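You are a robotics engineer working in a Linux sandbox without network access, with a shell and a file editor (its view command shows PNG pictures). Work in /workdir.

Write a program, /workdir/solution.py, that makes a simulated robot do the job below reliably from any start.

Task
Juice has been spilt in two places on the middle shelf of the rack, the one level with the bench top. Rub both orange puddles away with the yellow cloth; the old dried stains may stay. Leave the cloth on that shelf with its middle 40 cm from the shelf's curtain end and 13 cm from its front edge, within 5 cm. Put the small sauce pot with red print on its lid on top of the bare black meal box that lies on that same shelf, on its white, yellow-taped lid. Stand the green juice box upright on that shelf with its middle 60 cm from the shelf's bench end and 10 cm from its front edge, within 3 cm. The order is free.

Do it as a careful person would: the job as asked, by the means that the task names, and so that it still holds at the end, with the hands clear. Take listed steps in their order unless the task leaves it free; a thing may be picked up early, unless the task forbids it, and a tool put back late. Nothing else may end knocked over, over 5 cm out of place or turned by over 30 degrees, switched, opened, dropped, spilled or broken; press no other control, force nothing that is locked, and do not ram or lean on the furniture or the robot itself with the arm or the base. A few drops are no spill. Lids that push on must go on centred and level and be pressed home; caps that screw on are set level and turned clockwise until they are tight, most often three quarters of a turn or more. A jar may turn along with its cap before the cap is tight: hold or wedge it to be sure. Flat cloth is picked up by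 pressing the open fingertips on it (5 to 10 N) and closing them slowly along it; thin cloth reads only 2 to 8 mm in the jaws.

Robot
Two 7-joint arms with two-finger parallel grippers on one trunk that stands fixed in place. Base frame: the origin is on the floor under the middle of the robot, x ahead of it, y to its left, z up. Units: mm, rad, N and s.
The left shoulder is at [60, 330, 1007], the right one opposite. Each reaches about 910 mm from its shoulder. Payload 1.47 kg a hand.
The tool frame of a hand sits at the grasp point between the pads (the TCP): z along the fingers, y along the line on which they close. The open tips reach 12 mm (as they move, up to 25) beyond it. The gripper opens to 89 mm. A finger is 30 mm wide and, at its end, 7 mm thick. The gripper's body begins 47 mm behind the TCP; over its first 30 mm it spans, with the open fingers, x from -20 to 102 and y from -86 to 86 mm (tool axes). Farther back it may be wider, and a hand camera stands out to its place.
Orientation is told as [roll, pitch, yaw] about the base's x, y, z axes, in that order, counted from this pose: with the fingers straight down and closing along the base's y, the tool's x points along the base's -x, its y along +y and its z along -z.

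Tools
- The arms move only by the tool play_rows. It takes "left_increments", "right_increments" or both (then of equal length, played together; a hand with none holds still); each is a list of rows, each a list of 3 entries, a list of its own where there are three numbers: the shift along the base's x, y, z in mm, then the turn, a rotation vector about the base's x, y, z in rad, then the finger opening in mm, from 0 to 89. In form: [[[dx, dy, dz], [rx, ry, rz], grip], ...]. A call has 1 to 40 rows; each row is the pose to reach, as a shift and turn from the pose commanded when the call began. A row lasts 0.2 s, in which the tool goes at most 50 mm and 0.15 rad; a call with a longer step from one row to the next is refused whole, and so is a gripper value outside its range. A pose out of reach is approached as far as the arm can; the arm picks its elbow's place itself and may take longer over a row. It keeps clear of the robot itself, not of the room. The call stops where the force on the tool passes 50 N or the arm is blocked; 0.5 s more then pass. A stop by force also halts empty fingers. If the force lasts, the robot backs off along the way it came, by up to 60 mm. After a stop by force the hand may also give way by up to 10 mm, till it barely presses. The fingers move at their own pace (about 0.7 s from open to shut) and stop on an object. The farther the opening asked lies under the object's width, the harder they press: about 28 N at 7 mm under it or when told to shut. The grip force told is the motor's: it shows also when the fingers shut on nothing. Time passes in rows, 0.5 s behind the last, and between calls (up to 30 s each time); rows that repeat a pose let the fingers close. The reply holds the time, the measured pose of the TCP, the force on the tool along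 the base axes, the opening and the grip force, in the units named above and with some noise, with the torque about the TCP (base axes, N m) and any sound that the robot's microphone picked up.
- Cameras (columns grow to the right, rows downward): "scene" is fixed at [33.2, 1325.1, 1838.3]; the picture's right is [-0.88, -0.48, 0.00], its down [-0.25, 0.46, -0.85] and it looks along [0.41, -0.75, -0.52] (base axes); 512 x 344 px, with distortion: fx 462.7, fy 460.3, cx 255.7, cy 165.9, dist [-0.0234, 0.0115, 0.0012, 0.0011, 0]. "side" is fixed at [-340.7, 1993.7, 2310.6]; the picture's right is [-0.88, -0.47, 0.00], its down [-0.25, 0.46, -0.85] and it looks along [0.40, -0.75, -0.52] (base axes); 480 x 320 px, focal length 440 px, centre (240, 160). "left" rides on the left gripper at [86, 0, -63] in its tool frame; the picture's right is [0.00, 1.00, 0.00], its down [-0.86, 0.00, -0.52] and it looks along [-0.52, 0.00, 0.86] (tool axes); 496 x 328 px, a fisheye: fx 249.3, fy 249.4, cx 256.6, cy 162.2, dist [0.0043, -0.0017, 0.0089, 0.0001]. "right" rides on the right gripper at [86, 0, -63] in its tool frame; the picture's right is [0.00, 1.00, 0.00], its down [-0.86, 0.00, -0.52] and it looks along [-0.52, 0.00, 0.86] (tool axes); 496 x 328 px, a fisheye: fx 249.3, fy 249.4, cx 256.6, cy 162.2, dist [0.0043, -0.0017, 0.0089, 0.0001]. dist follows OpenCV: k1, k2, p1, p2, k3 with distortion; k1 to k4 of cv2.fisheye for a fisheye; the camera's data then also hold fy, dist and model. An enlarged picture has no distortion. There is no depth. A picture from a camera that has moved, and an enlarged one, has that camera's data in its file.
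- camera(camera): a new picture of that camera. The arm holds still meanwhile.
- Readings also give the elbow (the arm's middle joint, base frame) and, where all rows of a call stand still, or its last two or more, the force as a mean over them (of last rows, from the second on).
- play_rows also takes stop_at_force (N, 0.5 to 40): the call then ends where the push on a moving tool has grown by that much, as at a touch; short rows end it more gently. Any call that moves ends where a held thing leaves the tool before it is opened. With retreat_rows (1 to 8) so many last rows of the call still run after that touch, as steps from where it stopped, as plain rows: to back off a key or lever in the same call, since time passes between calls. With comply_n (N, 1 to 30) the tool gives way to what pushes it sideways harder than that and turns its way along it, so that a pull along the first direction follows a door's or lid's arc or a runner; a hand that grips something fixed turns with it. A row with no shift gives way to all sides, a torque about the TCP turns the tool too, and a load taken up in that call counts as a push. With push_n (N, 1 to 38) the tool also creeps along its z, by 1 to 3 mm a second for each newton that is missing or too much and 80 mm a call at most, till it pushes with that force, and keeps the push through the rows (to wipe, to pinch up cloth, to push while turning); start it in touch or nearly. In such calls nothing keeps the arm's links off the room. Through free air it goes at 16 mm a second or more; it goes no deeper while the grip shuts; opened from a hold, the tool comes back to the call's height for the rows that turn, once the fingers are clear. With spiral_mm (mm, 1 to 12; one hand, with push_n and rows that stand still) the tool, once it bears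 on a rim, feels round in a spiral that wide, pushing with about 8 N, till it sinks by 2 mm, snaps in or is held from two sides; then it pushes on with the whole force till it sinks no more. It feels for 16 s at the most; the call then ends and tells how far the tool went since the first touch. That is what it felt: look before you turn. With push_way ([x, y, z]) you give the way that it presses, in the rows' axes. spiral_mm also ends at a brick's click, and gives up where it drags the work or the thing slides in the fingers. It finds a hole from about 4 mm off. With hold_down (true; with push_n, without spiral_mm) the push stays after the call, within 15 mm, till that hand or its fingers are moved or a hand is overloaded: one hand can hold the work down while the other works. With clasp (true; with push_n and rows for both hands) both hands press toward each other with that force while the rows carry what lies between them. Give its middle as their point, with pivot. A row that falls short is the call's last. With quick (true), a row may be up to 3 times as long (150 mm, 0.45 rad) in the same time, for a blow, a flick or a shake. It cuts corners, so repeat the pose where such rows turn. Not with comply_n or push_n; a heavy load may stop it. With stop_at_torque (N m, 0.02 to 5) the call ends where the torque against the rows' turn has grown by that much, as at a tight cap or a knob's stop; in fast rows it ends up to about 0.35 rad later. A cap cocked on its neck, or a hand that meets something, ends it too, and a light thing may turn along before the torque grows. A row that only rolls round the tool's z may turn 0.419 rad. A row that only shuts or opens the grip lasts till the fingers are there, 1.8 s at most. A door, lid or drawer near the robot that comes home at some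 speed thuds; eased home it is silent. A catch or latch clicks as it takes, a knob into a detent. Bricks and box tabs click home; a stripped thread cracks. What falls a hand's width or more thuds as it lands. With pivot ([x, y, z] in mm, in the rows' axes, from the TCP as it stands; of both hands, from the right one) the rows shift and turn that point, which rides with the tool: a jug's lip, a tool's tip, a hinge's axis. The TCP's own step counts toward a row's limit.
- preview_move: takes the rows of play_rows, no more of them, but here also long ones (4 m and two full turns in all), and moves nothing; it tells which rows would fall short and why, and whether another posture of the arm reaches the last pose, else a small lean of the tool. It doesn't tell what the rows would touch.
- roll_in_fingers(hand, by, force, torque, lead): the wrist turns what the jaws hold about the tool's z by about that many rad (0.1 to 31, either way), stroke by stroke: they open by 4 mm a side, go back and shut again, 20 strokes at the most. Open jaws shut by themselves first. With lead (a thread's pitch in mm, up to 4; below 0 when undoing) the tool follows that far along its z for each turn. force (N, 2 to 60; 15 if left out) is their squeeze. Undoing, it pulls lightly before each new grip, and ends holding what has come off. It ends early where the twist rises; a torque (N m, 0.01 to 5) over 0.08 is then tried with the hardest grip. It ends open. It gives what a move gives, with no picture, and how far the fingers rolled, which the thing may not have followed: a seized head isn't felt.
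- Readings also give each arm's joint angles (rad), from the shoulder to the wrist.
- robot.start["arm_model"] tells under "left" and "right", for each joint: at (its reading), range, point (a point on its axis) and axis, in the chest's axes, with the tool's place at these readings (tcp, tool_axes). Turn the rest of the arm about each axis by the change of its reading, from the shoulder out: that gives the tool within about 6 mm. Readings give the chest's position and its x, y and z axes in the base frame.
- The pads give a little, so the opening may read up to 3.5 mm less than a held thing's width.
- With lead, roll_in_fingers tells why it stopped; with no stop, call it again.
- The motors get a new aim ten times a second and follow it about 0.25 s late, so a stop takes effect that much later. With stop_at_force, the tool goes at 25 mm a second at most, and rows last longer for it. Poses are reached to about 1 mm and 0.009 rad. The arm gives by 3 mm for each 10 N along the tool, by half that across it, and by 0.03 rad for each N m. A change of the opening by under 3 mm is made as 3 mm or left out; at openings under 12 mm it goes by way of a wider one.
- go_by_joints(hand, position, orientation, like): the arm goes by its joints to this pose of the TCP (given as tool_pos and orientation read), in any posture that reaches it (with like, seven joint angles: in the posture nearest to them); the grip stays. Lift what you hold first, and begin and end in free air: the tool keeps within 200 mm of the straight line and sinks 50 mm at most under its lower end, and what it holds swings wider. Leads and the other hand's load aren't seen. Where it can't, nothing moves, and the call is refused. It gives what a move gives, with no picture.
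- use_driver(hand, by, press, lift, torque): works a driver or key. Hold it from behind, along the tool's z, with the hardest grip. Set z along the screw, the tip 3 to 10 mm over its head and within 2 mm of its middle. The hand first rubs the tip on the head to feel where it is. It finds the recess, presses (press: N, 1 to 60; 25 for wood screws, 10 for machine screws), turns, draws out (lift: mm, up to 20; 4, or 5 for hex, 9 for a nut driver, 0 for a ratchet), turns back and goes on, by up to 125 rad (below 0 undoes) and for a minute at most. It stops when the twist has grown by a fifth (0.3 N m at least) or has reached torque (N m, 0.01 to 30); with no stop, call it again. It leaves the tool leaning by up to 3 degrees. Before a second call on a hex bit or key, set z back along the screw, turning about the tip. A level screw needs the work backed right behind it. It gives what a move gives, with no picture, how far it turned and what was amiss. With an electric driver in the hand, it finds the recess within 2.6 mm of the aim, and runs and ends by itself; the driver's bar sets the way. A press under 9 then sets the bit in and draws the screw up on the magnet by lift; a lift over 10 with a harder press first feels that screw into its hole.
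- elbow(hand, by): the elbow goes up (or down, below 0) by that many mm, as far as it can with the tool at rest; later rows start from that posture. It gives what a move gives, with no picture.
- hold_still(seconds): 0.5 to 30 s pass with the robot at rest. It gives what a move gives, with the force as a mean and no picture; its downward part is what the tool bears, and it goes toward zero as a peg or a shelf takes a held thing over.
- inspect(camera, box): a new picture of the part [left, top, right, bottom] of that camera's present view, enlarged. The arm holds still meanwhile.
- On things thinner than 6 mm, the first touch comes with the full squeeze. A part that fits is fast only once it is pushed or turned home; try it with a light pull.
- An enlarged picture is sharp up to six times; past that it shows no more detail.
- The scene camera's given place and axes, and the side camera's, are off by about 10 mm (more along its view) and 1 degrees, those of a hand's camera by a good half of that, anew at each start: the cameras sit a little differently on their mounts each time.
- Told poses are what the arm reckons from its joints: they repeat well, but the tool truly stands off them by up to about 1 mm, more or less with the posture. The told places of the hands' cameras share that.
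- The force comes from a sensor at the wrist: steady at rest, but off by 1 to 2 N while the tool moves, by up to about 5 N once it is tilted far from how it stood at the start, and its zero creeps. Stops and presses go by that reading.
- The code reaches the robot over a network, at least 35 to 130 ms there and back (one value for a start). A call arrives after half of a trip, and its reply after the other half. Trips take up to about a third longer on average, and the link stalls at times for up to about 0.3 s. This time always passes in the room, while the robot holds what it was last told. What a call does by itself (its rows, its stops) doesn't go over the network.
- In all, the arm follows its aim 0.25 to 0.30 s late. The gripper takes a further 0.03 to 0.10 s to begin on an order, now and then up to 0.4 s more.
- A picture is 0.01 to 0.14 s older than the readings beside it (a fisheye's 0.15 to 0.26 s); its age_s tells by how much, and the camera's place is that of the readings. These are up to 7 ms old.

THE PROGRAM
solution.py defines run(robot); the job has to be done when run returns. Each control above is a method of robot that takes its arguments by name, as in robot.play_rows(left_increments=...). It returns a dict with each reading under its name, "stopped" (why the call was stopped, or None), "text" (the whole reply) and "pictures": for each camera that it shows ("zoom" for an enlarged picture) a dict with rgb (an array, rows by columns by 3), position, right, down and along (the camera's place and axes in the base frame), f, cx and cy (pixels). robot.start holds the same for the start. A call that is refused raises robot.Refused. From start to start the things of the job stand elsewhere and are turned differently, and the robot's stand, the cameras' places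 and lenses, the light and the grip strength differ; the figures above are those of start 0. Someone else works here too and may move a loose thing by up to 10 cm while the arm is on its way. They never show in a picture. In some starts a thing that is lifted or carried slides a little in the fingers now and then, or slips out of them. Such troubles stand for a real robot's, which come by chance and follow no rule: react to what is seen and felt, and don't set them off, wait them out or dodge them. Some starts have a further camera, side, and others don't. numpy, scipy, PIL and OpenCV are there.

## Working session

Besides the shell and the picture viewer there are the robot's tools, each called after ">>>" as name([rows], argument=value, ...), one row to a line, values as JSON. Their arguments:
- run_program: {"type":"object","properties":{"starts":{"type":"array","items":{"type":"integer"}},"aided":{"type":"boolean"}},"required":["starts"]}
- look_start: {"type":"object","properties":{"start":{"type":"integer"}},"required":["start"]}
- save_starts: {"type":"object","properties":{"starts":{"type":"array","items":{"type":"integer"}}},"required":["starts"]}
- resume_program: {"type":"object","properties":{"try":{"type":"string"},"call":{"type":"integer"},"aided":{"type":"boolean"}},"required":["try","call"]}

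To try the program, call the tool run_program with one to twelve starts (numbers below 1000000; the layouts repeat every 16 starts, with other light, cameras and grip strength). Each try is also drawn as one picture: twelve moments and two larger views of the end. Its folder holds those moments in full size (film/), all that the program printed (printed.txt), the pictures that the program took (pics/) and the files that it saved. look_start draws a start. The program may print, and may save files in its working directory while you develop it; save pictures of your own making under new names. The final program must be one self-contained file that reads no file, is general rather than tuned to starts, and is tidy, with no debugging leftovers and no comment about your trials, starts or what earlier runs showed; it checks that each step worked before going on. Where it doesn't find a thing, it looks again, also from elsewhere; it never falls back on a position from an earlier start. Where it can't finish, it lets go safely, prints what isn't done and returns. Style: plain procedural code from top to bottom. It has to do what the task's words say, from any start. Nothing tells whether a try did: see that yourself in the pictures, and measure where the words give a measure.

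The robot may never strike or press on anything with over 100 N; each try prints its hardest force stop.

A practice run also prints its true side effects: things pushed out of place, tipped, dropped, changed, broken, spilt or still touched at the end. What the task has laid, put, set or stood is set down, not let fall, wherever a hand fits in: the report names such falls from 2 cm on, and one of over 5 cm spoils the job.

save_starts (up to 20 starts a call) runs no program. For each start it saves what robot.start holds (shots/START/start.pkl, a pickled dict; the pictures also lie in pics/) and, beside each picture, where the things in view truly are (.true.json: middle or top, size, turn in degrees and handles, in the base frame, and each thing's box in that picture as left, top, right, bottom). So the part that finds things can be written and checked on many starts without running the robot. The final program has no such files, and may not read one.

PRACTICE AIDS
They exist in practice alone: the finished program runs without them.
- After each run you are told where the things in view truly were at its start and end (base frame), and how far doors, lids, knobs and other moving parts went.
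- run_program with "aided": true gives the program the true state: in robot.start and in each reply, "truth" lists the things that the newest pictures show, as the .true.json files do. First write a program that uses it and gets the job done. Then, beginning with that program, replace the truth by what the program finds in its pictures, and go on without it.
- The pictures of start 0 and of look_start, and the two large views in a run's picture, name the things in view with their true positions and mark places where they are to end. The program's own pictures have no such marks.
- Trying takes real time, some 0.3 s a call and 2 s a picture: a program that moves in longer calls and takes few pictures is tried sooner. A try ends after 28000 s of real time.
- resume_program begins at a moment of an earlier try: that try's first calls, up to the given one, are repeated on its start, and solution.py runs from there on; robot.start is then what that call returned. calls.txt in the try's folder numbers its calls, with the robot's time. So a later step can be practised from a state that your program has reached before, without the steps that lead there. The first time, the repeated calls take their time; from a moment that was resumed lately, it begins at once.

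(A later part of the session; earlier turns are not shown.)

```bash
cd /workdir && cat src/p4_things.py src/p5_notice.py
```

```text
# ---------------------------------------------------------------- finding the things

def ramp(values, low, high):
    return np.float32(np.clip((values - low) / (high - low), 0, 1))


def circle(radius, height, count=16):
    angles = np.arange(count) * 2 * np.pi / count
    return np.c_[radius * np.cos(angles), radius * np.sin(angles), np.full(count, float(height))]


def paint_spheres(view, spheres, mask):
    """Mark in the mask where the spheres show."""
    offsets = spheres[:, :3] - view["position"]
    distance = np.linalg.norm(offsets, axis=1)
    ahead = (offsets @ view["axes"][2] > 0.35 * distance) & (distance > spheres[:, 3] + 20)
    for sphere, sight in zip(spheres[ahead], offsets[ahead]):
        across = unit(np.cross(sight, view["axes"][0]))
        ring = circle(sphere[3] + 4, 0, 12)[:, :2] @ [across, unit(np.cross(sight, across))]
        cv2.fillConvexPoly(mask, cv2.convexHull(np.int32(project(view, sphere[:3] + ring).round())), 1)


def add_colours(view, robot_spheres):
    """Add to a view how well each pixel fits each colour, and which pixels show more than the robot."""
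    hidden = np.uint8(~lens_mask(view))
    posts = grid([POST / 2], [POST / 2, SHELF_LENGTH - POST / 2], np.arange(0, HEADROOM, 20), [0.6 * POST])
    paint_spheres(view, np.vstack([robot_spheres, posts]), hidden)
    view["free"] = np.float32(1 - hidden)
    logs = np.log(cv2.GaussianBlur(view["rgb"].astype(np.float32), (0, 0), 0.9) + 4)
    tones = np.dstack([logs[..., 0] - logs[..., 1], logs[..., 1] - logs[..., 2], logs.mean(2)])
    pixels = project(view, grid(np.arange(10, SHELF_DEPTH, 10), np.arange(10, SHELF_LENGTH, 10), [0]))
    shelf = sample(tones, pixels)[sample(view["free"], pixels) > 0.99]
    grey = shelf[(np.abs(shelf[:, 0]) < 0.25) & (np.abs(shelf[:, 1] + 0.08) < 0.25)]
    view["tones"] = tones - (np.median(grey, 0) if len(grey) > 30 else np.median(tones[hidden == 0], 0))
    warm, yellow, light = view["tones"].transpose(2, 0, 1)
    light = light - np.clip(cv2.GaussianBlur(light, (0, 0), 12), -0.4, 0)
    slope = np.linalg.norm(np.gradient(cv2.GaussianBlur(tones, (0, 0), 0.8) * [1.5, 1.5, 1], axis=(0, 1)), axis=(0, 3))
    red = ramp(warm - 0.9 * np.maximum(yellow - 0.05, 0), 0.05, 0.2)
    green = ramp(-warm + 0.3 * np.minimum(yellow, 0.5), 0.15, 0.35) * ramp(yellow, -0.05, 0.1)
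    cloth = ramp(yellow - 3.5 * np.abs(warm - 0.1), 0.9, 1.3)
    fabric = cv2.dilate(cv2.erode(ramp(yellow - 6 * warm, 0.5, 0.9) * cloth, np.ones((5, 5))), np.ones((13, 13)))
    amber = ramp(yellow, 0.45, 0.8) * ramp(warm - 0.085 * yellow, -0.04, 0.03) * (1 - fabric)
    view["colours"] = {
        "red": red, "green": green, "amber": amber, "cloth": cloth,
        "print": red * ramp(light, -0.95, -0.55),
        "carton": np.maximum(green, red),
        "white": ramp(np.hypot(warm, 0.8 * (yellow - 0.05)), 0.2, 0.09) * ramp(light, -0.65, -0.3),
        "brown": ramp(warm, 0.07, 0.14) * ramp(yellow, 0.17, 0.27) * ramp(yellow, 0.8, 0.6),
        "edge": cv2.dilate(ramp(slope, 0.012, 0.035), np.ones((3, 3)))}
    return view


def patch(colour, points, *normals):
    """Points that show a colour (or with "not", any other) when the camera lies on the side of all normals."""
    return colour, points, [np.broadcast_to(normal, points.shape) for normal in normals]


def mirrored(points):
    """The points and their mirror images across the thing's two upright middle planes."""
    return np.vstack([points * [x, y, 1] for x in (1, -1) for y in (1, -1)])


def outward(points, axis):
    return np.sign(points) * np.eye(3)[axis]


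def pot_looks():
    wall = np.vstack([circle(19.5, 5), circle(20.5, 11)])
    return [patch("print", np.vstack([circle(2, 32, 4), circle(5, 32, 8)]), UP),
            patch("white", np.vstack([circle(15, 32), circle(22, 32)]), UP),
            patch("not carton", np.vstack([circle(13, 32), circle(21, 32)]), UP),
            patch("red", wall, unit(wall * [1, 1, 0]) - 0.55 * UP)]


def meal_box_looks():
    lengthwise = np.linspace(5, 51, 5)
    beyond = mirrored(grid([2, 6], [58, 62], [50]))
    rim = np.vstack([grid([20, 38, 56], [54], [48]), [[77, 46, 48]], grid([85], [8, 24], [48])])
    return [patch("amber", mirrored(grid([2, 6], lengthwise, [50])), UP),
            patch("amber", mirrored(grid([2, 6], [48, 52], [50])), UP),
            patch("not amber", np.vstack([mirrored(grid([12], lengthwise, [50])), beyond]), UP),
            patch("white", grid([22, 48, 72], [-38, -18, 18, 38], [50]), UP),
            patch("white", grid([-22, -48, -72], [-38, -18, 18, 38], [50]), UP),
            patch("edge", mirrored(rim), UP)]


def juice_looks():
    x, y, top = 17.0, 21.0, 105.0
    face = mirrored(grid([x], [y - 7, y - 3], [10, 22, 34, 46, 76, top - 3]))
    side = mirrored(grid([3, x - 5], [y], [30, 45, 60, 75]))
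    beside = mirrored(grid([x], [y + 3], [10, 30, 50, 70, 85]))
    below = mirrored(grid([x], [4, 12, y - 3], [-5]))
    rim = mirrored(np.vstack([grid([x + 3], [14, y - 3], [top]), grid([3, 9, x - 3], [y + 4], [top])]))
    return [patch("amber", np.vstack([circle(4, 118, 4), circle(10.5, 118, 12)]), UP),
            patch("carton", face, outward(face, 0)),
            patch("green", mirrored(grid([x - 6, x - 3], [y - 6, y - 3], [top])), UP),
            patch("not carton", np.vstack([side, beside, below]),
                  np.vstack([outward(side, 1), outward(beside, 0), outward(below, 0)])),
            patch("not carton", rim, UP, -np.sign(rim) * (np.abs(rim) > [x, y, top]))]


def fallen_juice_looks():
    x, y, top = 17.0, 21.0, 105.0
    face = mirrored(grid([x], [y - 7, y - 3], [10, 22, 34, 46, 76, top - 3]))
    side, flap = mirrored(grid([3, x - 5], [y], [15, 30, 45, 60, 75])), mirrored(grid([2, 7], [y], [top - 6]))
    ends = mirrored(grid([x - 4], [y - 7, y - 4], [0, top]))
    beside = mirrored(grid([x + 2], [y + 4], [10, 30, 50, 70, 85]))
    cap, corners = circle(10, 115, 12), mirrored(grid([x + 3], [y + 3], [-3, top + 4]))
    return [patch("amber", cap, unit(cap * [1, 1, 0]) + 0.4 * UP),
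            patch("carton", np.vstack([face, flap, ends]),
                  np.vstack([outward(face, 0), outward(flap, 1), outward(ends - 50 * UP, 2)])),
            patch("edge", np.vstack([face, side]), np.vstack([outward(face, 0), outward(side, 1)])),
            patch("not carton", np.vstack([side, beside]), np.vstack([outward(side, 1), outward(beside, 0)])),
            patch("not carton", corners, outward(corners, 0))]


def bag_looks():
    x, y = 67.0, 101.0
    face = mirrored(grid([x], [20, 60, y - 10], [8, 30, 60]))
    side = mirrored(grid([15, x - 15], [y], [8, 30, 60]))
    around = mirrored(np.vstack([grid([x + 6], [20, 60, y - 8], [0]), grid([15, x - 15], [y + 6], [0])]))
    beside = mirrored(grid([x], [y + 7], [8, 30, 60]))
    return [patch("brown", np.vstack([face, side]), np.vstack([outward(face, 0), outward(side, 1)])),
            patch("not brown", around, np.sign(around) * (np.abs(around) > [x, y, 1])),
            patch("not brown", beside, outward(beside, 0), -outward(beside, 1))]


LOOKS = {"meal box": meal_box_looks(), "juice": juice_looks(), "pot": pot_looks(), "bag": bag_looks()}
FALLEN_LOOKS = fallen_juice_looks()

# The poses to try for each thing: the colour that points to it, that colour's height, the spacing and the turns.
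SEARCH = {"meal box": ("amber", 50, 7.0, np.arange(0, np.pi, np.pi / 16)),
          "juice": ("amber", 118, 6.0, np.arange(0, np.pi, np.pi / 8)),
          "pot": ("print", 32, 4.0, np.zeros(1)),
          "bag": ("brown", 20, 20.0, np.arange(0, np.pi, np.pi / 12))}

# The juice box fallen on a wide face or a narrow one: the height of its axis, and its axes with the cap toward x.
FALLEN = [(18.0, rotation([0, np.pi / 2, 0])), (22.0, rotation([0, np.pi / 2, 0]) @ about_z(np.pi / 2))]


def likeness(view, name, positions, turns):
    """How well the thing in each of these poses agrees with the view, and how much of it is in sight."""
    patches = LOOKS[name] if standing(turns[0]) else FALLEN_LOOKS
    points = np.vstack([part[1] for part in patches])
    world = positions[:, None] + points @ turns.transpose(0, 2, 1)
    pixels, free = project(view, world), in_sight(view, world, name)
    sight = unit(np.einsum("nij,ni->nj", turns, view["position"] - positions)[:, None] - points)
    logs, shown, first = 0.0, 0.0, 0
    for colour, part, normals in patches:
        span = slice(first, first + len(part))
        facing = np.prod([ramp(np.sum(sight[:, span] * normal, -1), 0.0, 0.15) for normal in normals], 0)
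        weight, doubt = facing * free[:, span], 0.03 * len(part)
        value = sample(view["colours"][colour.split()[-1]], pixels[:, span])
        value = 1 - value if colour.startswith("not") else value
        unseen = 0.6 if first else 0.1
        logs = logs + np.log((np.sum(weight * value, 1) + doubt * unseen) / (np.sum(weight, 1) + doubt) + 0.01)
        shown = shown + (np.sum(weight, 1) + doubt) / (np.sum(facing, 1) + doubt)
        first += len(part)
    return np.exp(logs / len(patches)), shown / len(patches)


def refine(view, name, positions, turns):
    """From these poses on, the one that fits best: (likeness, part in sight, position of the foot, axes)."""
    _, _, spacing, yaws = SEARCH[name]
    nudges = grid([-spacing, 0, spacing], [-spacing, 0, spacing], [0], [-0.2, 0, 0.2] if len(yaws) > 1 else [0])
    for scale, keep in ((0.7, 8), (0.5, 6), (0.35, 4), (0.25, 2), (0.15, 2), (0.1, 1), (0.0, 1)):
        scores, shown = likeness(view, name, positions, turns)
        best = np.argsort(-scores * shown ** 0.15)[:keep]
        fit = scores[best[0]], shown[best[0]], positions[best[0]], turns[best[0]]
        spins = Rotation.from_rotvec(np.outer(scale * nudges[:, 3], UP)).as_matrix()
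        positions = (positions[best, None] + scale * nudges[:, :3]).reshape(-1, 3)
        turns = (spins @ turns[best, None]).reshape(-1, 3, 3)
    return fit


def spots_of(view, colour, height, spacing, most):
    """The places over the shelf, at that height, where the view shows most of a colour."""
    lines, columns = np.nonzero(view["colours"][colour] * view["free"] > 0.5)
    spots = on_level(view, np.c_[columns, lines], height)[:, :2]
    spots = spots[np.all((spots > -10) & (spots < [SHELF_DEPTH, SHELF_LENGTH]), 1)]
    spots, counts = np.unique((spots / spacing).round(), axis=0, return_counts=True)
    return spacing * spots[np.argsort(-counts)[:most]]


def search(view, name, level=0.0):
    """The best fit in the whole view of the thing standing at that level, as a list of one or none."""
    colour, height, spacing, yaws = SEARCH[name]
    spots = spots_of(view, colour, level + height, spacing, 400)
    positions = np.repeat(np.c_[spots, np.full(len(spots), level)], len(yaws), 0)
    turns = np.tile([about_z(yaw) for yaw in yaws], (len(spots), 1, 1))
    return [refine(view, name, positions, turns)] if len(spots) else []


def search_fallen(view):
    """The best fits of the juice box lying on the shelf."""
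    fits = []
    for height, axes in FALLEN:
        spots = spots_of(view, "green", 25, 10.0, 80)
        turns = np.tile([about_z(yaw) @ axes for yaw in np.arange(0, 2 * np.pi, np.pi / 12)], (len(spots), 1, 1))
        middles = np.repeat(np.c_[spots, np.full(len(spots), height)], 24, 0)
        fits += [refine(view, "juice", middles - 55 * turns[:, :, 2], turns)] if len(spots) else []
    return fits


# ---------------------------------------------------------------- keeping track of the shelf

CELL = 4.0
CELLS = grid(np.arange(0, SHELF_DEPTH, CELL), np.arange(0, SHELF_LENGTH, CELL), [0]).reshape(
    int(SHELF_DEPTH / CELL), -1, 3) + [CELL / 2, CELL / 2, 0]

# The likeness from which on a fit counts as the thing.
SURE, SURE_FALLEN = {"meal box": 0.77, "juice": 0.7, "pot": 0.7, "bag": 0.905}, 0.8


def disc(radius):
    return cv2.getStructuringElement(cv2.MORPH_ELLIPSE, (2 * radius + 1, 2 * radius + 1))


def blobs(mask, least):
    """The connected parts of a mask of cells that cover at least so many square mm, the largest first."""
    labels, count = ndimage.label(mask)
    parts = [labels == label for label in range(1, count + 1)]
    return sorted((part for part in parts if part.sum() * CELL ** 2 >= least), key=np.sum, reverse=True)


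def margin_on(thing, position):
    """How far inside the thing's outline a position lies."""
    beyond = np.abs((position - thing["position"]) @ thing["axes"])[:2] - thing["size"][:2] / 2 + thing["radius"]
    return thing["radius"] - np.linalg.norm(np.maximum(beyond, 0)) - min(beyond.max(), 0)


def has_room(name, position, axes):
    """False if a thing in that pose would fall off the front edge or sit in another one."""
    centre = np.append(middle(make_thing(name, position, axes)), 0)[None]
    return centre[0, 0] > 12 and all(gaps(centre, stacked([solid_of(thing)])) > 10
                                     for other, thing in state["things"].items() if other not in (name, "cloth"))


def best_fit(view, name):
    """The best fit of a thing: on the shelf, the pot also on the meal box, a lost juice box also lying."""
    fits, box = search(view, name), state["things"].get("meal box")
    if name == "pot" and box:
        fits += [fit for fit in search(view, name, box["size"][2]) if margin_on(box, fit[2]) > 0]
    fits = [fit for fit in fits if fit[0] > SURE[name]]
    if name == "juice" and not fits and name in state["doubted"]:
        fits = [fit for fit in search_fallen(view) if fit[0] > SURE_FALLEN]
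    return max((fit for fit in fits if has_room(name, *fit[2:])), key=lambda fit: fit[0], default=None)


def notice_thing(view, name):
    """Keep, correct or forget what is known of a thing. True if the view shows it."""
    known, needed, stays = state["things"].get(name), SURE[name], False
    least_shown = 0.9 if name == "bag" else 0.45 if name == "meal box" and state["held"] else 0.78
    if known:
        pose, sure = (known["position"][None], known["axes"][None]), needed if standing(known["axes"]) else SURE_FALLEN
        score, shown, position, axes = refine(view, name, *pose)
        shift, distance = np.linalg.norm(position - known["position"]), np.linalg.norm(position - view["position"])
        stays = score > 0.88 * sure and shift < 12
        if stays and score > sure:
            if shown > least_shown and (distance / shown < 1.25 * known["distance"] or shift > 0.03 * distance):
                state["things"][name] = make_thing(name, position, axes, distance / shown)
            return True
        (score_there,), (shown_there,) = likeness(view, name, *pose)
        needed = max(needed, score_there + 0.08)
        if score < 0.8 * sure and shown_there > least_shown:
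            del state["things"][name]
            state["doubted"].add(name)
    fit = best_fit(view, name)
    if fit is None:
        return stays
    score, shown, position, axes = fit
    leap = np.linalg.norm(position - state["last"].get(name, position)) > 150
    if score < max(needed, SURE[name] + 0.08 * leap) or shown < least_shown:
        return stays
    state["things"][name] = make_thing(name, position, axes, np.linalg.norm(position - view["position"]) / shown)
    return True


def notice_cloth(view):
    """Take the cloth's place and outline from a view that shows all of it. True if this one does."""
    points = CELLS + [0, 0, 16]
    clear = in_sight(view, points, "cloth") > 0.5
    yellow = np.uint8((sample(view["colours"]["cloth"], project(view, points)) > 0.5) & clear)
    yellow = cv2.morphologyEx(cv2.morphologyEx(yellow, cv2.MORPH_OPEN, disc(1)), cv2.MORPH_CLOSE, disc(3))
    for part in blobs(ndimage.binary_fill_holes(yellow), 7000)[:1]:
        border = ndimage.binary_dilation(part, iterations=2) & ~part
        centre = points[part].mean(0) * [1, 1, 0]
        distance = np.linalg.norm(centre - view["position"])
        if clear[border].mean() > 0.85 and np.linalg.norm((centre - view["position"])[:2]) < 0.85 * view["position"][2]:
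            _, size, angle = cv2.minAreaRect(np.float32(points[part][:, :2]))
            state["things"]["cloth"] = {"position": centre, "axes": about_z(np.radians(angle)), "radius": 20.0,
                                        "size": np.append(size, 28), "distance": distance, "caution": 3.0}
            return True
    return False


def wet_cells(view):
    """Which cells of the shelf are bare in this view, and which of those are orange."""
    pixels = project(view, CELLS)
    warm, yellow, light = sample(view["tones"], pixels).transpose(2, 0, 1)
    bare = (in_sight(view, CELLS, "cloth") > 0.99) & (np.linalg.norm(CELLS - view["position"], axis=2) < 560)
    bare &= ~cv2.dilate(np.uint8((yellow > 0.75) | (warm < -0.4)), disc(2)).astype(bool)
    bare = ndimage.binary_erosion(bare, iterations=2)
    if not bare.any():
        return bare, bare
    maps = np.dstack([warm, yellow, light])
    weight = np.float32(bare & (warm + yellow < 0.15))
    for _ in range(3):
        local = (cv2.GaussianBlur(maps * weight[..., None], (0, 0), 9)
                 / (cv2.GaussianBlur(weight, (0, 0), 9)[..., None] + 1e-6))
        warmer, yellower, lighter = (maps - local).transpose(2, 0, 1)
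        weight = np.float32(bare & (np.abs(warmer + yellower) < 0.12))
    dried = cv2.dilate(np.uint8((warmer + yellower > 0.25) & (lighter < -0.45)), disc(3)).astype(bool)
    return bare, bare & ~dried & (warmer + yellower > 0.17) & (warmer > 0.25 * yellower) & (lighter > -0.35)
```

```bash
cd /workdir && cat src/p6_plan.py src/p7_move.py
```

```text
# ---------------------------------------------------------------- planning

# A way or a grasp whose cost passes this is too tight to be tried.
TOO_RISKY = 1.2
REACH, WRIST_BACK, WRIST_OFFSET = 907.0, 247.0, 76.0


def reading(hand, name):
    return np.array(state["reading"][f"{hand}_{name}"], float)


def tool_pose(hand):
    axes = Rotation.from_euler("xyz", reading(hand, "orientation")).as_matrix() @ FINGERS_DOWN
    return (reading(hand, "tool_pos") - state["origin"]) @ state["turn"], state["turn"].T @ axes


def shifted(pose, shift):
    return pose[0] + shift, pose[1]


def through(corners, stride=30.0):
    """Evenly spaced poses from the first corner, which is left out, through the others."""
    poses = []
    for (start, start_axes), (end, end_axes) in zip(corners, corners[1:]):
        turn = rotation_vector(end_axes @ start_axes.T)
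        count = int(np.ceil(max(np.linalg.norm(end - start) / stride, np.linalg.norm(turn) / 0.1, 0.01)))
        poses += [(start + part * (end - start), rotation(part * turn) @ start_axes)
                  for part in np.arange(1, count + 1) / count]
    return poses


def follow(hand, joints, poses, solids, rounds=8):
    """The arm through these poses: the risk for its links and joints, and its last posture."""
    postures = []
    for pose in poses:
        joints = inverse(hand, joints, *pose, rounds)
        if joints is None:
            return np.inf, None
        postures.append(joints)
    limits = state["model"][hand]["range"]
    play = np.minimum(postures - limits[:, 0], limits[:, 1] - postures).min(0)
    spheres = np.vstack([link_spheres(hand, posture) for posture in postures])
    return risk(spheres, solids) + np.exp(-play / 0.15).sum(), joints


def detours(start, goal, front):
    """Ways from start to goal as lists of corners: straight, over the top, round the front, in a step, at random."""
    (here, here_axes), (there, there_axes) = start, goal
    ways = [[]]
    for depth in (SHELF_DEPTH, min(here[0], there[0]), front):
        for rise in (0, 20, 50, 90, 140, 200):
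            height = min(here[2], there[2]) + rise
            ways.append([(np.array([min(x, depth), y, max(z, height)]), axes) for (x, y, z), axes in (start, goal)])
    for part in np.arange(0.2, 0.85, 0.1):
        x, y, _ = here + part * (there - here)
        ways.append([(np.array([x, y, z]), there_axes) for z in (here[2], there[2])])
    chance, turn = np.random.default_rng(0), rotation_vector(there_axes @ here_axes.T)
    for _ in range(50):
        parts = np.sort(chance.random(chance.integers(1, 3)))
        points = here + np.outer(parts, there - here) + chance.normal(0, 60, (len(parts), 3)) + 40 * UP
        ways.append([(np.maximum(point, [front, 0, min(here[2], there[2])]), rotation(part * turn) @ here_axes)
                     for part, point in zip(parts, points)])
    return [[start, *way, goal] for way in ways]


def route(hand, joints, start, goal, body, solids):
    """The cheapest way to a pose: (cost, corners, last posture). A load stays low and over the shelf."""
    ways, floor = [], risk(placed(body, [start, goal]), solids)
    for corners in detours(start, goal, 50.0 if state["held"] else -80.0):
        points = np.array([corner[0] for corner in corners])
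        heights = (points[1:, 2] + points[:-1, 2]) / 2 - points[:, 2].min()
        fares = 0.0003 + 0.00002 * heights * bool(state["held"])
        ways.append((np.linalg.norm(np.diff(points, axis=0), axis=1) @ fares, corners))
    best = (np.inf, None, None)
    for cost, corners in sorted(ways, key=lambda way: way[0]):
        if cost > best[0] - 0.02:
            break
        cost += max(risk(placed(body, through(corners, 15.0)), solids) - floor, 0)
        if cost < min(best[0] - 0.02, TOO_RISKY):
            links, last = follow(hand, joints, through(corners), solids)
            best = min(best, (cost + links, corners, last), key=lambda way: way[0])
    return best


def option(hand, corners, body, solids, cost, **more):
    """A way to do a step: the hand comes to the first corner by any route and passes straight through the rest."""
    poses = corners[:1] + through(corners, 25.0)
    return {"hand": hand, "corners": corners, "poses": poses, "body": body, "solids": solids,
            "cost": cost + risk(placed(body, poses), solids), **more}


def in_reach(choice, joints):
    """What it costs the arm to take the option's poses, coming from about that posture."""
    return follow(choice["hand"], joints, choice["poses"], choice["solids"], 30)[0]


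def best_option(options, sequel=None):
    """The cheapest option with its route, or None. The sequel tells the cost of what is to come after it."""
    best, routed = {"total": TOO_RISKY + 0.5}, 0
    for choice in sorted(options, key=lambda choice: choice["cost"]):
        hand = choice["hand"]
        if choice["cost"] > min(best["total"] - 0.1, TOO_RISKY) or routed >= (6 if "way" in best else 25):
            break
        joints = reading(hand, "joint angles")
        strain = in_reach(choice, joints)
        after = sequel(choice) if sequel and choice["cost"] + strain < TOO_RISKY else 0.0
        if choice["cost"] + strain > TOO_RISKY or choice["cost"] + strain + after > best["total"] - 0.1:
            continue
        routed += 1
        cost, way, joints = route(hand, joints, tool_pose(hand), choice["corners"][0], choice["body"], choice["solids"])
        if cost < TOO_RISKY:
            total = choice["cost"] + cost + after + follow(hand, joints, choice["poses"], choice["solids"])[0]
            best = min(best, {**choice, "way": way, "total": total}, key=lambda plan: plan["total"])
    return best if "way" in best else None


def shoulder(hand):
    return (state["chest"] + state["model"][hand]["point"][0] - state["origin"]) @ state["turn"]


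def heading(hand, point):
    """The direction and the distance from the shoulder to a point."""
    offset = point - shoulder(hand)
    return np.arctan2(offset[1], offset[0]), np.linalg.norm(offset)


def within_reach(hand, pose):
    """A quick test: the wrist, which circles the tool's axis, must come within the arm's length."""
    x, y, z = (shoulder(hand) - pose[0]) @ pose[1]
    return np.hypot(np.hypot(x, y) - WRIST_OFFSET, z + WRIST_BACK) < REACH - np.hypot(WRIST_OFFSET, WRIST_BACK)


# ---------------------------------------------------------------- moving and looking

OPEN = 89.0


def call(control, **arguments):
    """Use one of the robot's controls and keep its readings. False if it is refused."""
    try:
        state["reading"] = getattr(state["robot"], control)(**arguments)
    except state["robot"].Refused:
        return False
    return True


def play(hand, poses, opening=None, **options):
    """Play poses as rows. Tells why they were stopped, or None."""
    state["opening"][hand] = float(state["opening"][hand] if opening is None else opening)
    for first in range(0, len(poses), 40):
        start, start_axes = tool_pose(hand)
        rows = [[(state["turn"] @ (position - start)).tolist(),
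                 (state["turn"] @ rotation_vector(axes @ start_axes.T)).tolist(), state["opening"][hand]]
                for position, axes in poses[first:first + 40]]
        if not call("play_rows", **{f"{hand}_increments": rows}, **options):
            return "refused"
        if state["held"]:
            name, offset, turn = state["held"]
            position, axes = tool_pose(hand)
            state["things"][name] = make_thing(name, position + axes @ offset, axes @ turn)
        if state["reading"]["stopped"]:
            return state["reading"]["stopped"]
    return None


def move(hand, corners, stride=30.0, opening=None, **options):
    """Go straight through the corners. True if the hand got to the last one."""
    stopped = play(hand, through([tool_pose(hand)] + corners, stride), opening, **options)
    return not stopped and np.linalg.norm(tool_pose(hand)[0] - corners[-1][0]) < 10


def set_fingers(hand, opening):
    play(hand, [tool_pose(hand)], opening)


def rest_pose(hand):
    """A pose before the shoulder, clear of the rack, with the camera looking ahead."""
    position = np.array([350.0, 360.0 if hand == "left" else -360.0, 1160.0])
    return (position - state["origin"]) @ state["turn"], state["turn"].T @ tool_axes(0.0, 0.65)


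def turn_joints(hand, posture):
    """Take an arm by its joints to a posture near the one it has. False if it was stopped."""
    position, axes = forward(hand, posture)[:2]
    angles = Rotation.from_matrix(state["turn"] @ axes @ FINGERS_DOWN).as_euler("xyz")
    return not (call("go_by_joints", hand=hand, position=(state["origin"] + state["turn"] @ position).tolist(),
                     orientation=angles.tolist(), like=posture.tolist()) and state["reading"]["stopped"])


def unwinding(hand, joints):
    """Short steps to the posture of rest. An arm that is wound round spins back upright, leaning away from the rack."""
    corners = [joints, state["rest"][hand]]
    if np.abs(corners[1] - joints).max() > 1.0:
        lean, twist = 0.7 if hand == "right" else -0.7, np.clip((joints[0] - joints[2]) / 2, -2.2, 2.2)
        corners[1:1] = [np.array([lean + twist, 0.14, lean - twist, 0.9, joints[4], 0, joints[6]]),
                        np.array([lean, 0.14, lean, 0.9, 0, 0, 0])]
    return [posture for start, end in zip(corners, corners[1:])
            for posture in np.linspace(start, end, 2 + int(np.abs(end - start).max() / 0.6))[1:]]


def withdraw(hand):
    """Take the working hand out of the rack. True if it is out."""
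    (position, axes), here = rest_pose(hand), tool_pose(hand)
    body, solids = hand_spheres(state["opening"][hand]), surroundings(hand)
    outside = np.array([position[0], (here[0][1] + position[1]) / 2, position[2] - 60])
    ways = (route(hand, reading(hand, "joint angles"), here, goal, body, solids)[1]
            for goal in ((position, axes), (position, here[1]), (outside, here[1])))
    way = next((way for way in ways if way), None)
    return way is not None and move(hand, way[1:], 40.0)


def rest(hand):
    """Withdraw the working hand and, where there is room for it, give its arm the posture of rest again."""
    if not withdraw(hand):
        return False
    state["working"], joints = None, reading(hand, "joint angles")
    postures = unwinding(hand, joints)
    spheres = np.vstack([arm_spheres(hand, posture, state["opening"][hand]) for posture in postures])
    if np.abs(joints - postures[-1]).max() > 0.15 and risk(spheres, surroundings(hand)) < 0.02:
        return all(turn_joints(hand, posture) for posture in postures)
    return True


def planned(planner, *arguments):
    """A planner's plan. If there is none from where the working hand is, that hand goes to rest first."""
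    plan = planner(*arguments)
    if plan is None and state["working"] and rest(state["working"]):
        plan = planner(*arguments)
    return plan


def come_to(plan, opening=None):
    """Bring the plan's hand along its route, once the other one is out of the way. True if it got there."""
    hand = plan["hand"]
    if state["working"] not in (None, hand) and not rest(state["working"]):
        return False
    state["working"] = hand
    return move(hand, plan["way"][1:], 12.0 if state["held"] else 36.0, opening)


def snapshot(hand):
    """A picture from a hand's camera, with the arms' postures and openings."""
    arms = [(arm, reading(arm, "joint angles"), reading(arm, "width")) for arm in HANDS]
    return hand, state["robot"].camera(camera=hand)["pictures"][hand], arms


def take_in(hand, picture, arms):
    """Learn from a snapshot. Gives the names of the things that it shows."""
    view = make_view(picture, state["mount"][hand], state["origin"], state["turn"])
    add_colours(view, np.vstack([arm_spheres(*arm) for arm in arms]))
    held = state["held"][0] if state["held"] else None
    shown = [name for name in LOOKS if name != held and notice_thing(view, name)]
    bare, wet = wet_cells(view)
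    state["wet"] = np.where(bare, wet, state["wet"])
    shown += ["cloth"] * notice_cloth(view)
    state["doubted"] -= set(shown)
    state["last"].update({name: thing["position"] for name, thing in state["things"].items()})
    return shown


def look(hand):
    return take_in(*snapshot(hand))


def viewpoint(point, swing=0.0, hands=HANDS, backs=(170, 110, 230)):
    """A plan that brings a camera before and above a point, from the side by the angle swing."""
    options = []
    for hand in hands:
        solids, natural = surroundings(hand), 0.5 * heading(hand, point)[0]
        for back, aside, height in grid(backs, [0, -0.4, 0.4], [220, 180]):
            bearing = about_z(swing + aside)[:, 0]
            pose = np.append(point[:2] - back * bearing[:2], height), tool_axes(natural + 0.7 * (swing + aside), 0.9)
            hidden = not unblocked(pose[0] + 105 * UP, point[None] + 60 * UP, None)[0]
            cost = 0.3 * abs(aside) + 0.001 * abs(back - backs[0]) + 0.002 * (220 - height) + 0.3 * hidden
            cost += 0.3 * abs(natural) + 0.1 * (hand != state["working"])
            options.append(option(hand, [pose], hand_spheres(OPEN), solids, cost))
    return best_option(options)


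def look_at(point, swing=0.0):
    """Go and look at a point. Gives the names of the things seen."""
    plan = planned(viewpoint, np.asarray(point, float), swing)
    return look(plan["hand"]) if plan and come_to(plan, OPEN) else []


def sure_of(name):
    return name in state["things"] and name not in state["doubted"]


def find(name):
    """Look for a thing till it is sure: where it was, from several sides, then all along the shelf."""
    last = state["last"].get(name)
    looks = [(last, swing) for swing in (0.0, 0.6, -0.6)] if last is not None else []
    looks += [([x, y, 0], 0.0) for y in (200, 400, 600, 800, 1000) for x in (140, 280)]
    return sure_of(name) or any(name in look_at(*where) for where in looks)


def find_again(*names):
    """Look afresh at things that may have moved. True if all are found."""
    state["doubted"].update(names)
    return all([find(name) for name in names])
```

```bash
cd /workdir && cat src/p8_jobs.py
```

```text
# ---------------------------------------------------------------- moving the pot and the juice box

# For each thing: the height of the grasp on its axis and the hand's best pitch; how high it is carried.
GRASPS, LIFT = {"pot": (31.0, 0.75), "juice": (68.0, 1.0)}, {"pot": 16.0, "juice": 22.0}
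HOVER = 70.0


def load_spheres(name, offset, turn):
    """Spheres in the tool frame that cover a held thing."""
    if name == "pot":
        spheres = np.c_[np.vstack([circle(14, 7, 6), circle(20, 25, 10)]), np.full(16, 7.0)]
    else:
        spheres = grid([-9, 9], [-13, 13], [9, 30, 52, 74, 96, 109], [9])
    return placed(spheres, [(offset, turn)])


def grasp_sides(name, bearing):
    """The headings from which the jaws can close, level, across a thing, each with the thing's width."""
    thing = state["things"][name]
    if name == "pot":
        return [(yaw, thing["size"][0]) for yaw in bearing + np.arange(-1.65, 1.7, 0.15)]
    return [(np.arctan2(side * x, -side * y), width) for side in (1, -1)
            for (x, y, z), width in zip(thing["axes"].T, thing["size"][:2]) if abs(z) < 0.5]


def grasp_options(name, hand):
    """Ways to take a thing between the jaws; at the edge of the arm's reach, between their tips."""
    thing, solids, options = state["things"][name], surroundings(hand), []
    (height, best_pitch), floor, pitches = GRASPS[name], thing["position"][2], np.arange(0.45, 1.3, 0.1)
    if not standing(thing["axes"]):
        height, best_pitch, floor, pitches = 80.0, 0.45, 0.0, np.arange(0.15, 0.8, 0.1)
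    point = thing["position"] + height * thing["axes"][:, 2]
    bearing, distance = heading(hand, point)
    for yaw, width in grasp_sides(name, bearing):
        for pitch, lean, room, short in grid(pitches, [1.0, 0.5], [30, 16], [0, 8, 15] if distance > REACH - 40 else [0]):
            axes = tool_axes(yaw, pitch)
            under = tip_reach(width) * np.cos(pitch) + 16 * np.sin(pitch)
            grasp = np.append(point[:2], max(point[2], floor + under + 5.5)) - short * about_z(yaw)[:, 0], axes
            if abs(yaw - 0.6 * bearing) > 2.0 or not within_reach(hand, grasp):
                continue
            hover = shifted(grasp, HOVER * unit((1 - lean) * UP - lean * axes[:, 2]))
            cost = (0.1 * (yaw - 0.6 * bearing) ** 2 + 0.6 * (pitch - best_pitch) ** 2 + 0.05 * (1 - lean)
                    + 0.01 * (30 - room) + 0.012 * short + 0.15 * bearing ** 2 + 0.05 * (hand != state["working"]))
            options.append(option(hand, [hover, grasp], hand_spheres(width + room), solids, cost,
                                  width=width, opening=width + room))
    return options


def hold_of(name, pose):
    """How a thing sits in the jaws that have closed on it at this pose: (name, its foot, its axes), tool frame."""
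    thing = state["things"][name]
    offset = (thing["position"] - pose[0]) @ pose[1] * [1, 0, 1]
    return name, offset, pose[1].T @ thing["axes"]


def goal_of(spot):
    """The pose that a thing is to take: the spot or, for None, upright in the middle of the meal box's lid."""
    box = state["things"].get("meal box")
    return spot or (box["position"] + box["size"][2] * UP, np.eye(3))


def placing_options(hand, held, axes, width, goal):
    """Ways to set down a thing, held with the tool at these axes, and to come away. Upright, it may face any way."""
    name, offset, turn = held
    solids, natural, options = surroundings(hand, [name]), 0.6 * heading(hand, goal[0])[0], []
    body = np.vstack([hand_spheres(width), load_spheres(*held)])
    finals = [goal[1] @ turn.T]
    if standing(goal[1]):
        finals = [about_z(natural + swing - yaw_of(turn.T)) @ turn.T for swing in np.arange(-1.2, 1.25, 0.15)]
    for final in finals:
        down = goal[0] - final @ offset, final
        away = shifted(down, HOVER * unit(0.4 * UP - final[:, 2]))
        leaving = risk(placed(hand_spheres(width + 24), through([shifted(down, 10 * UP), away], 25.0)), solids)
        cost = 0.1 * (yaw_of(final) - natural) ** 2 + 0.015 * np.sum((final - axes) ** 2) + 0.5 * leaving
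        options.append(option(hand, [shifted(down, LIFT[name] * UP)], body, solids, cost, down=down, away=away))
    return options


def plan_grasp(name, spot):
    """The best grasp of a thing from which it can also be stood on its goal."""
    costs = {}

    def placing_cost(grasp):
        hand, width, pose = grasp["hand"], grasp["width"], grasp["corners"][-1]
        held = hold_of(name, pose)
        key = hand, width, tuple(held[2][:, 2].round(2))
        if key not in costs:
            options = sorted(placing_options(hand, held, pose[1], width, goal_of(spot)), key=lambda way: way["cost"])
            costs[key] = min(way["cost"] + in_reach(way, state["rest"][hand]) for way in options[:8])
        return costs[key]

    return best_option([grasp for hand in HANDS for grasp in grasp_options(name, hand)], placing_cost)


def holding(hand):
    return reading(hand, "width") > state["opening"][hand] + 1.5


def all_still(hand, name):
    """Look. True if the thing is seen where it was, and nothing else has been moved or has turned up."""
    before = {other: middle(thing) for other, thing in state["things"].items()}
    state["doubted"].add(name)
    return name in look(hand) and all(
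        other in before and np.linalg.norm(middle(thing) - before[other]) < (7 if other == name else 15)
        for other, thing in state["things"].items())


def pick_up(name, plan):
    """Come up to a thing, watching it on the way, and close the jaws on it. True if it is held."""
    hand, (hover, grasp), aim = plan["hand"], plan["corners"], middle(state["things"][name])
    if not come_to(plan, plan["opening"]) or not all_still(hand, name):
        return False
    if move(hand, [(0.6 * hover[0] + 0.4 * grasp[0], grasp[1])], 15.0) and all_still(hand, name):
        if move(hand, [shifted(grasp, (middle(state["things"][name]) - aim) * [1, 1, 0])], 8.0, stop_at_force=5):
            set_fingers(hand, plan["width"] - 7.5)
            if holding(hand):
                state["held"] = hold_of(name, tool_pose(hand))
                return True
            set_fingers(hand, plan["opening"])
    move(hand, [hover], 15.0)
    look(hand)
    return False


def let_go(hand, opening, away):
    """Open the jaws and draw the hand back."""
    state["held"] = None
    set_fingers(hand, opening)
    move(hand, [away], 15.0)


def carry(hand, width, goal):
    """Bring the held thing to just above a goal, and look. Gives the plan, or None."""
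    plan = holding(hand) and best_option(placing_options(hand, state["held"], tool_pose(hand)[1], width, goal))
    if not plan or not come_to(plan) or not holding(hand):
        return None
    look(hand)
    return plan


def sight_box(hand, width):
    """Carry the pot, as high as the lid, to where the meal box shows past it. True once the box is seen at rest."""
    height, foot = SHAPES["meal box"][0][2], state["things"]["pot"]["position"]
    if foot[2] < height:
        carry(hand, width, (np.append(foot[:2], height), np.eye(3)))
    side = 1 if foot[1] > state["last"]["meal box"][1] else -1
    for offset in side * np.repeat([100, -100, 160, -160], 2):
        centre = state["last"]["meal box"]
        back = np.clip(centre[0] - 35, 0, 60)
        state["doubted"].add("meal box")
        carry(hand, width, (centre + [-back, offset * np.sqrt(1 - (back / offset) ** 2), height], np.eye(3)))
        if sure_of("meal box") and np.linalg.norm(state["last"]["meal box"] - centre) < 12:
            return True
    return False


def lower(hand, depth):
    """Lower the held thing by up to that depth. True if it came to stand."""
    here = tool_pose(hand)
    return play(hand, through([here, shifted(here, -depth * UP)], 2.0), stop_at_force=3.5) and holding(hand)


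def set_down(hand, width, spot):
    """Carry the held thing to its goal and lower it till it stands. True if it was set down there."""
    name = state["held"][0]
    if not move(hand, [shifted(tool_pose(hand), LIFT[name] * UP)], 7.0):
        return False
    for _ in range(3):
        goal = goal_of(spot) if spot or sight_box(hand, width) else None
        plan = goal and carry(hand, width, goal)
        if not plan:
            return False
        unmoved = spot or sure_of("meal box") and np.linalg.norm(goal_of(spot)[0] - goal[0]) < 12
        if unmoved and lower(hand, LIFT[name] + 6):
            let_go(hand, width + 24, plan["away"])
            state["things"][name]["position"][2] = goal[0][2]
            return True
    return False


def put_away(hand, width, home):
    """After a carry that failed: put what is still held back where it was, and clear the hand."""
    name = state["held"][0]
    carry(hand, width, home)
    if not (holding(hand) and lower(hand, state["things"][name]["position"][2] + 8)):
        state["things"][name]["position"][2] = 0.0
    position, axes = tool_pose(hand)
    let_go(hand, width + 24, (position + HOVER * unit(0.6 * UP - axes[:, 2]), axes))


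def transfer(name, spot):
    """Take a thing to its goal, and look at the outcome. False if there is no way to it now."""
    for _ in range(8):
        plan = planned(plan_grasp, name, spot) if find(name) and (spot or find("meal box")) else None
        if plan is None:
            return False
        if pick_up(name, plan):
            home = state["things"][name]["position"], state["things"][name]["axes"]
            if not set_down(plan["hand"], plan["width"], spot):
                put_away(plan["hand"], plan["width"], home)
            state["last"][name] = middle(state["things"][name]) * [1, 1, 0]
            return find_again(name)
    return False


def stopover(spots, name, spot):
    """The first of the spots to which the juice box can be moved so that the named thing can go to its own."""
    juice, solids = state["things"]["juice"], surroundings("left", ["juice", "shelf"])
    for pose in spots:
        state["things"]["juice"] = make_thing("juice", *pose)
        helps = risk(load_spheres("juice", *pose), solids) < 0.1 and plan_grasp(name, spot)
        state["things"]["juice"] = juice
        if helps and plan_grasp("juice", pose):
            return pose
    return None


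def spots_aside():
    """Where the juice box can stand, the nearest to its goal first."""
    shifts = sorted(grid([0, 90], np.arange(-450, 451, 75), [0]), key=np.linalg.norm)
    return [(JUICE_GOAL + shift, np.eye(3)) for shift in shifts]


def spots_lying():
    """Where the fallen juice box can be laid near the front, its cap turned toward the robot or sideways."""
    juice, spots = state["things"]["juice"], []
    for yaw, shift in grid([np.pi, 2.3, -2.3, 1.6, -1.6, 0.9], [0, -100]):
        axes = about_z(yaw - yaw_of(juice["axes"])) @ juice["axes"]
        spots.append((JUICE_GOAL + [0, shift, juice["position"][2]] - 60 * axes[:, 2], axes))
    return spots


def place_pot():
    """Put the pot on the meal box; if the juice box bars the way, move that first."""
    if transfer("pot", None):
        return True
    spot = all(map(sure_of, ("pot", "meal box", "juice"))) and stopover(spots_aside(), "pot", None)
    return bool(spot) and transfer("juice", spot)


def place_juice():
    """Stand the juice box on its goal; if it has fallen awkwardly, lay it round first."""
    goal = JUICE_GOAL, np.eye(3)
    if transfer("juice", goal):
        return True
    fallen = sure_of("juice") and not standing(state["things"]["juice"]["axes"])
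    spot = fallen and stopover(spots_lying(), "juice", goal)
    return bool(spot) and transfer("juice", spot)


def pot_placed():
    pot, box = state["things"].get("pot"), state["things"].get("meal box")
    return sure_of("pot") and bool(box) and pot["position"][2] > 30 and margin_on(box, pot["position"]) > 36


def juice_placed():
    juice = state["things"].get("juice")
    return sure_of("juice") and standing(juice["axes"]) and np.linalg.norm((juice["position"] - JUICE_GOAL)[:2]) < 18


# ---------------------------------------------------------------- wiping

PRESS = {"push_n": 8, "push_way": [0, 0, -1]}
PINCH_HEIGHT, RUB_HEIGHT = 30.0, 45.0


def puddles():
    """The cells of each orange patch that is still where juice was spilt."""
    return [CELLS[part] for part in blobs(state["wet"], 60) if (part & state["spilt"]).any()]


def rub_corners(start):
    """The corners of a zigzag over each puddle, and last the cloth's goal."""
    corners, left = [start], puddles()
    while left:
        cells = left.pop(int(np.argmin([np.linalg.norm(cells.mean(0) - corners[-1]) for cells in left])))
        centre, half = (cells.max(0) + cells.min(0)) / 2, np.ptp(cells, axis=0) / 2
        reach = max(half[1] - 15, 6) * np.sign(corners[-1][1] - centre[1] + 0.1)
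        lanes = np.linspace(reach, -reach, int(abs(reach) / 12) + 2)
        corners += [centre + [side * max(half[0] - 5, 20), lane, 0] for lane in lanes for side in (-1, 1)]
    return corners[1:] + [CLOTH_GOAL]


def wipe_options(hand):
    """Ways to pinch the cloth, each with the poses that rub the puddles."""
    centre, solids, options = state["things"]["cloth"]["position"], surroundings(hand, ["cloth"]), []
    obstacles = surroundings(hand, ["cloth", "shelf"])
    bunch = np.c_[grid([-65, -20, 20, 65], [-35, 35], [25]), np.full(8, 20.0)]
    nudges = grid(np.arange(-30, 31, 10), np.arange(-30, 31, 10), [0])
    for yaw, pitch in grid([0, -0.25, 0.25, -0.5, 0.5], [0.45, 0.55, 0.65, 0.75]):
        axes = tool_axes(yaw, pitch)
        body = np.vstack([placed(hand_spheres(20), [(RUB_HEIGHT * UP, axes)]), placed(bunch, [(0 * UP, about_z(yaw))])])
        corners = []
        for corner in rub_corners(centre):
            for nudge in nudges[np.argsort(np.linalg.norm(nudges, axis=1), kind="stable")]:
                if risk(body + np.append(corner + nudge, 0), obstacles) < 0.15:
                    break
            corners.append((corner + nudge + RUB_HEIGHT * UP, axes))
        rub = through([(centre + RUB_HEIGHT * UP, axes)] + corners, 15.0)
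        cost = risk(np.vstack([body + np.append(position[:2], [0, 0]) for position, _ in rub]), obstacles)
        cost += 0.3 * yaw ** 2 + 0.5 * (pitch - 0.45) + 0.1 * (hand != state["working"])
        options.append(option(hand, [(centre + [-40, 0, 150], axes), (centre + 55 * UP, axes)],
                              hand_spheres(OPEN), solids, cost, rub=corners))
    return options


def rubbing_cost(choice):
    poses = through([choice["corners"][-1]] + choice["rub"], 50.0)
    return follow(choice["hand"], state["rest"][choice["hand"]], poses, choice["solids"], 30)[0]


def plan_wipe():
    return best_option([way for hand in HANDS for way in wipe_options(hand)], rubbing_cost)


def come_over_cloth():
    """Bring a hand over the cloth, and see from there that it still lies under it. Gives the plan, or None."""
    for _ in range(5):
        plan = planned(plan_wipe) if find("cloth") else None
        if plan is None or not come_to(plan, OPEN):
            return None
        before = state["things"]["cloth"]["position"]
        state["doubted"].add("cloth")
        if "cloth" in look(plan["hand"]) and np.linalg.norm(state["things"]["cloth"]["position"] - before) < 15:
            return plan
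    return None


def pinch_cloth(plan):
    """Press the open fingertips on the cloth and close them slowly. True if it is between them."""
    hand, (hover, over) = plan["hand"], plan["corners"]
    if move(hand, [over], 25.0) and play(hand, through([over, shifted(over, -45 * UP)], 6.0), stop_at_force=6):
        play(hand, [tool_pose(hand)] * 4, **PRESS)
        rows = [[[0, 0, 0], [0, 0, 0], float(opening)] for opening in np.maximum(np.linspace(85, -13, 23), 0)]
        state["opening"][hand] = 0.0
        if call("play_rows", **{f"{hand}_increments": rows}, **PRESS) and reading(hand, "width") > 2.5:
            return True
    let_go(hand, OPEN, hover)
    return False


def wipe():
    """Rub what is left of the puddles, leave the cloth on its goal, and look at the outcome."""
    plan = come_over_cloth()
    if plan is None:
        return False
    if pinch_cloth(plan):
        hand = plan["hand"]
        level = [(np.append(position[:2], tool_pose(hand)[0][2]), axes) for position, axes in plan["rub"]]
        play(hand, through([tool_pose(hand)] + level, 15.0), **PRESS)
        position, axes = tool_pose(hand)
        state["last"]["cloth"] = state["things"]["cloth"]["position"] = position * [1, 1, 0]
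        move(hand, [(position + 5 * UP, axes)])
        let_go(hand, OPEN, (position + [-15, 0, 70], axes))
    found = find_again("cloth")
    for cells in puddles():
        look_at(cells.mean(0))
    return found


def cloth_placed():
    return sure_of("cloth") and np.linalg.norm((state["things"]["cloth"]["position"] - CLOTH_GOAL)[:2]) < 28


def wiped():
    return state["spilt"].any() and not puddles() and cloth_placed()


# ---------------------------------------------------------------- the job

def begin(robot):
    """Set up what the program knows, and bring both arms to rest."""
    state.update(robot=robot, reading=robot.start, origin=np.zeros(3), turn=np.eye(3), held=None, working=None,
                 things={}, last={}, doubted=set(),
                 mount={hand: np.zeros(6) for hand in HANDS}, opening={hand: OPEN for hand in HANDS},
                 wet=np.zeros(CELLS.shape[:2], bool), spilt=np.zeros(CELLS.shape[:2], bool))
    load_arm_model(robot.start)
    state["rest"] = {hand: inverse(hand, np.array([0, -0.5, 0, 2.2, 0, 0.8, 0]), *rest_pose(hand), 40) for hand in HANDS}
    for hand in HANDS:
        turn_joints(hand, state["rest"][hand])


def find_shelf():
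    """Find the rack, look along its shelf from outside, and fit the rack and the cameras. True if it is found."""
    pictures = [(hand, state["robot"].start["pictures"][hand]) for hand in HANDS]
    pictures += [snapshot(hand)[:2] for hand in HANDS]
    pose, state["mount"], support = fit_rack(pictures, search_rack(pictures)[0])
    if support < 0.4:
        return False
    state["origin"], state["turn"] = rack_frame(pose)
    snapshots = []
    for y, hands in ((220, ["right"]), (430, HANDS), (680, ["left"]), (860, ["left"])):
        plan = viewpoint(np.array([140.0, y, 0]), 0.0, hands, (175, 230))
        if plan and come_to(plan):
            snapshots.append(snapshot(plan["hand"]))
    pose, state["mount"], support = fit_rack(pictures + [shot[:2] for shot in snapshots], pose)
    state["origin"], state["turn"] = rack_frame(pose)
    for shot in snapshots:
        take_in(*shot)
    return support > 0.4


def find_puddles():
    """Now that the things are known, look for the two largest orange patches and mark them as spilt."""
    state["wet"][:] = False
    for y, x in grid([720, 900, 500, 300], [140, 280]):
        look_at([x, y, 0])
        parts = blobs(state["wet"], 800)[:2]
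        if len(parts) == 2:
            break
    for part in parts:
        state["spilt"] |= ndimage.binary_dilation(part, iterations=3)


def run(robot):
    begin(robot)
    if not find_shelf():
        print("Not done: the rack was not found, so nothing was moved.")
        return
    for name in ("bag", "meal box", "pot", "juice"):
        find(name)
    find_puddles()
    steps = [("wiping the puddles away and leaving the cloth in its place", wiped, wipe),
             ("putting the pot on the meal box", pot_placed, place_pot),
             ("standing the juice box in its place", juice_placed, place_juice)]
    for _ in range(3):
        for _, done, work in steps:
            for _ in range(4):
                if done() or not work():
                    break
        find_again("juice", "pot", "meal box", "cloth")
        if all(done() for _, done, _ in steps):
            break
    if state["working"]:
        withdraw(state["working"])
    for words, done, _ in steps:
        if not done():
            print("Not done:", words)
```

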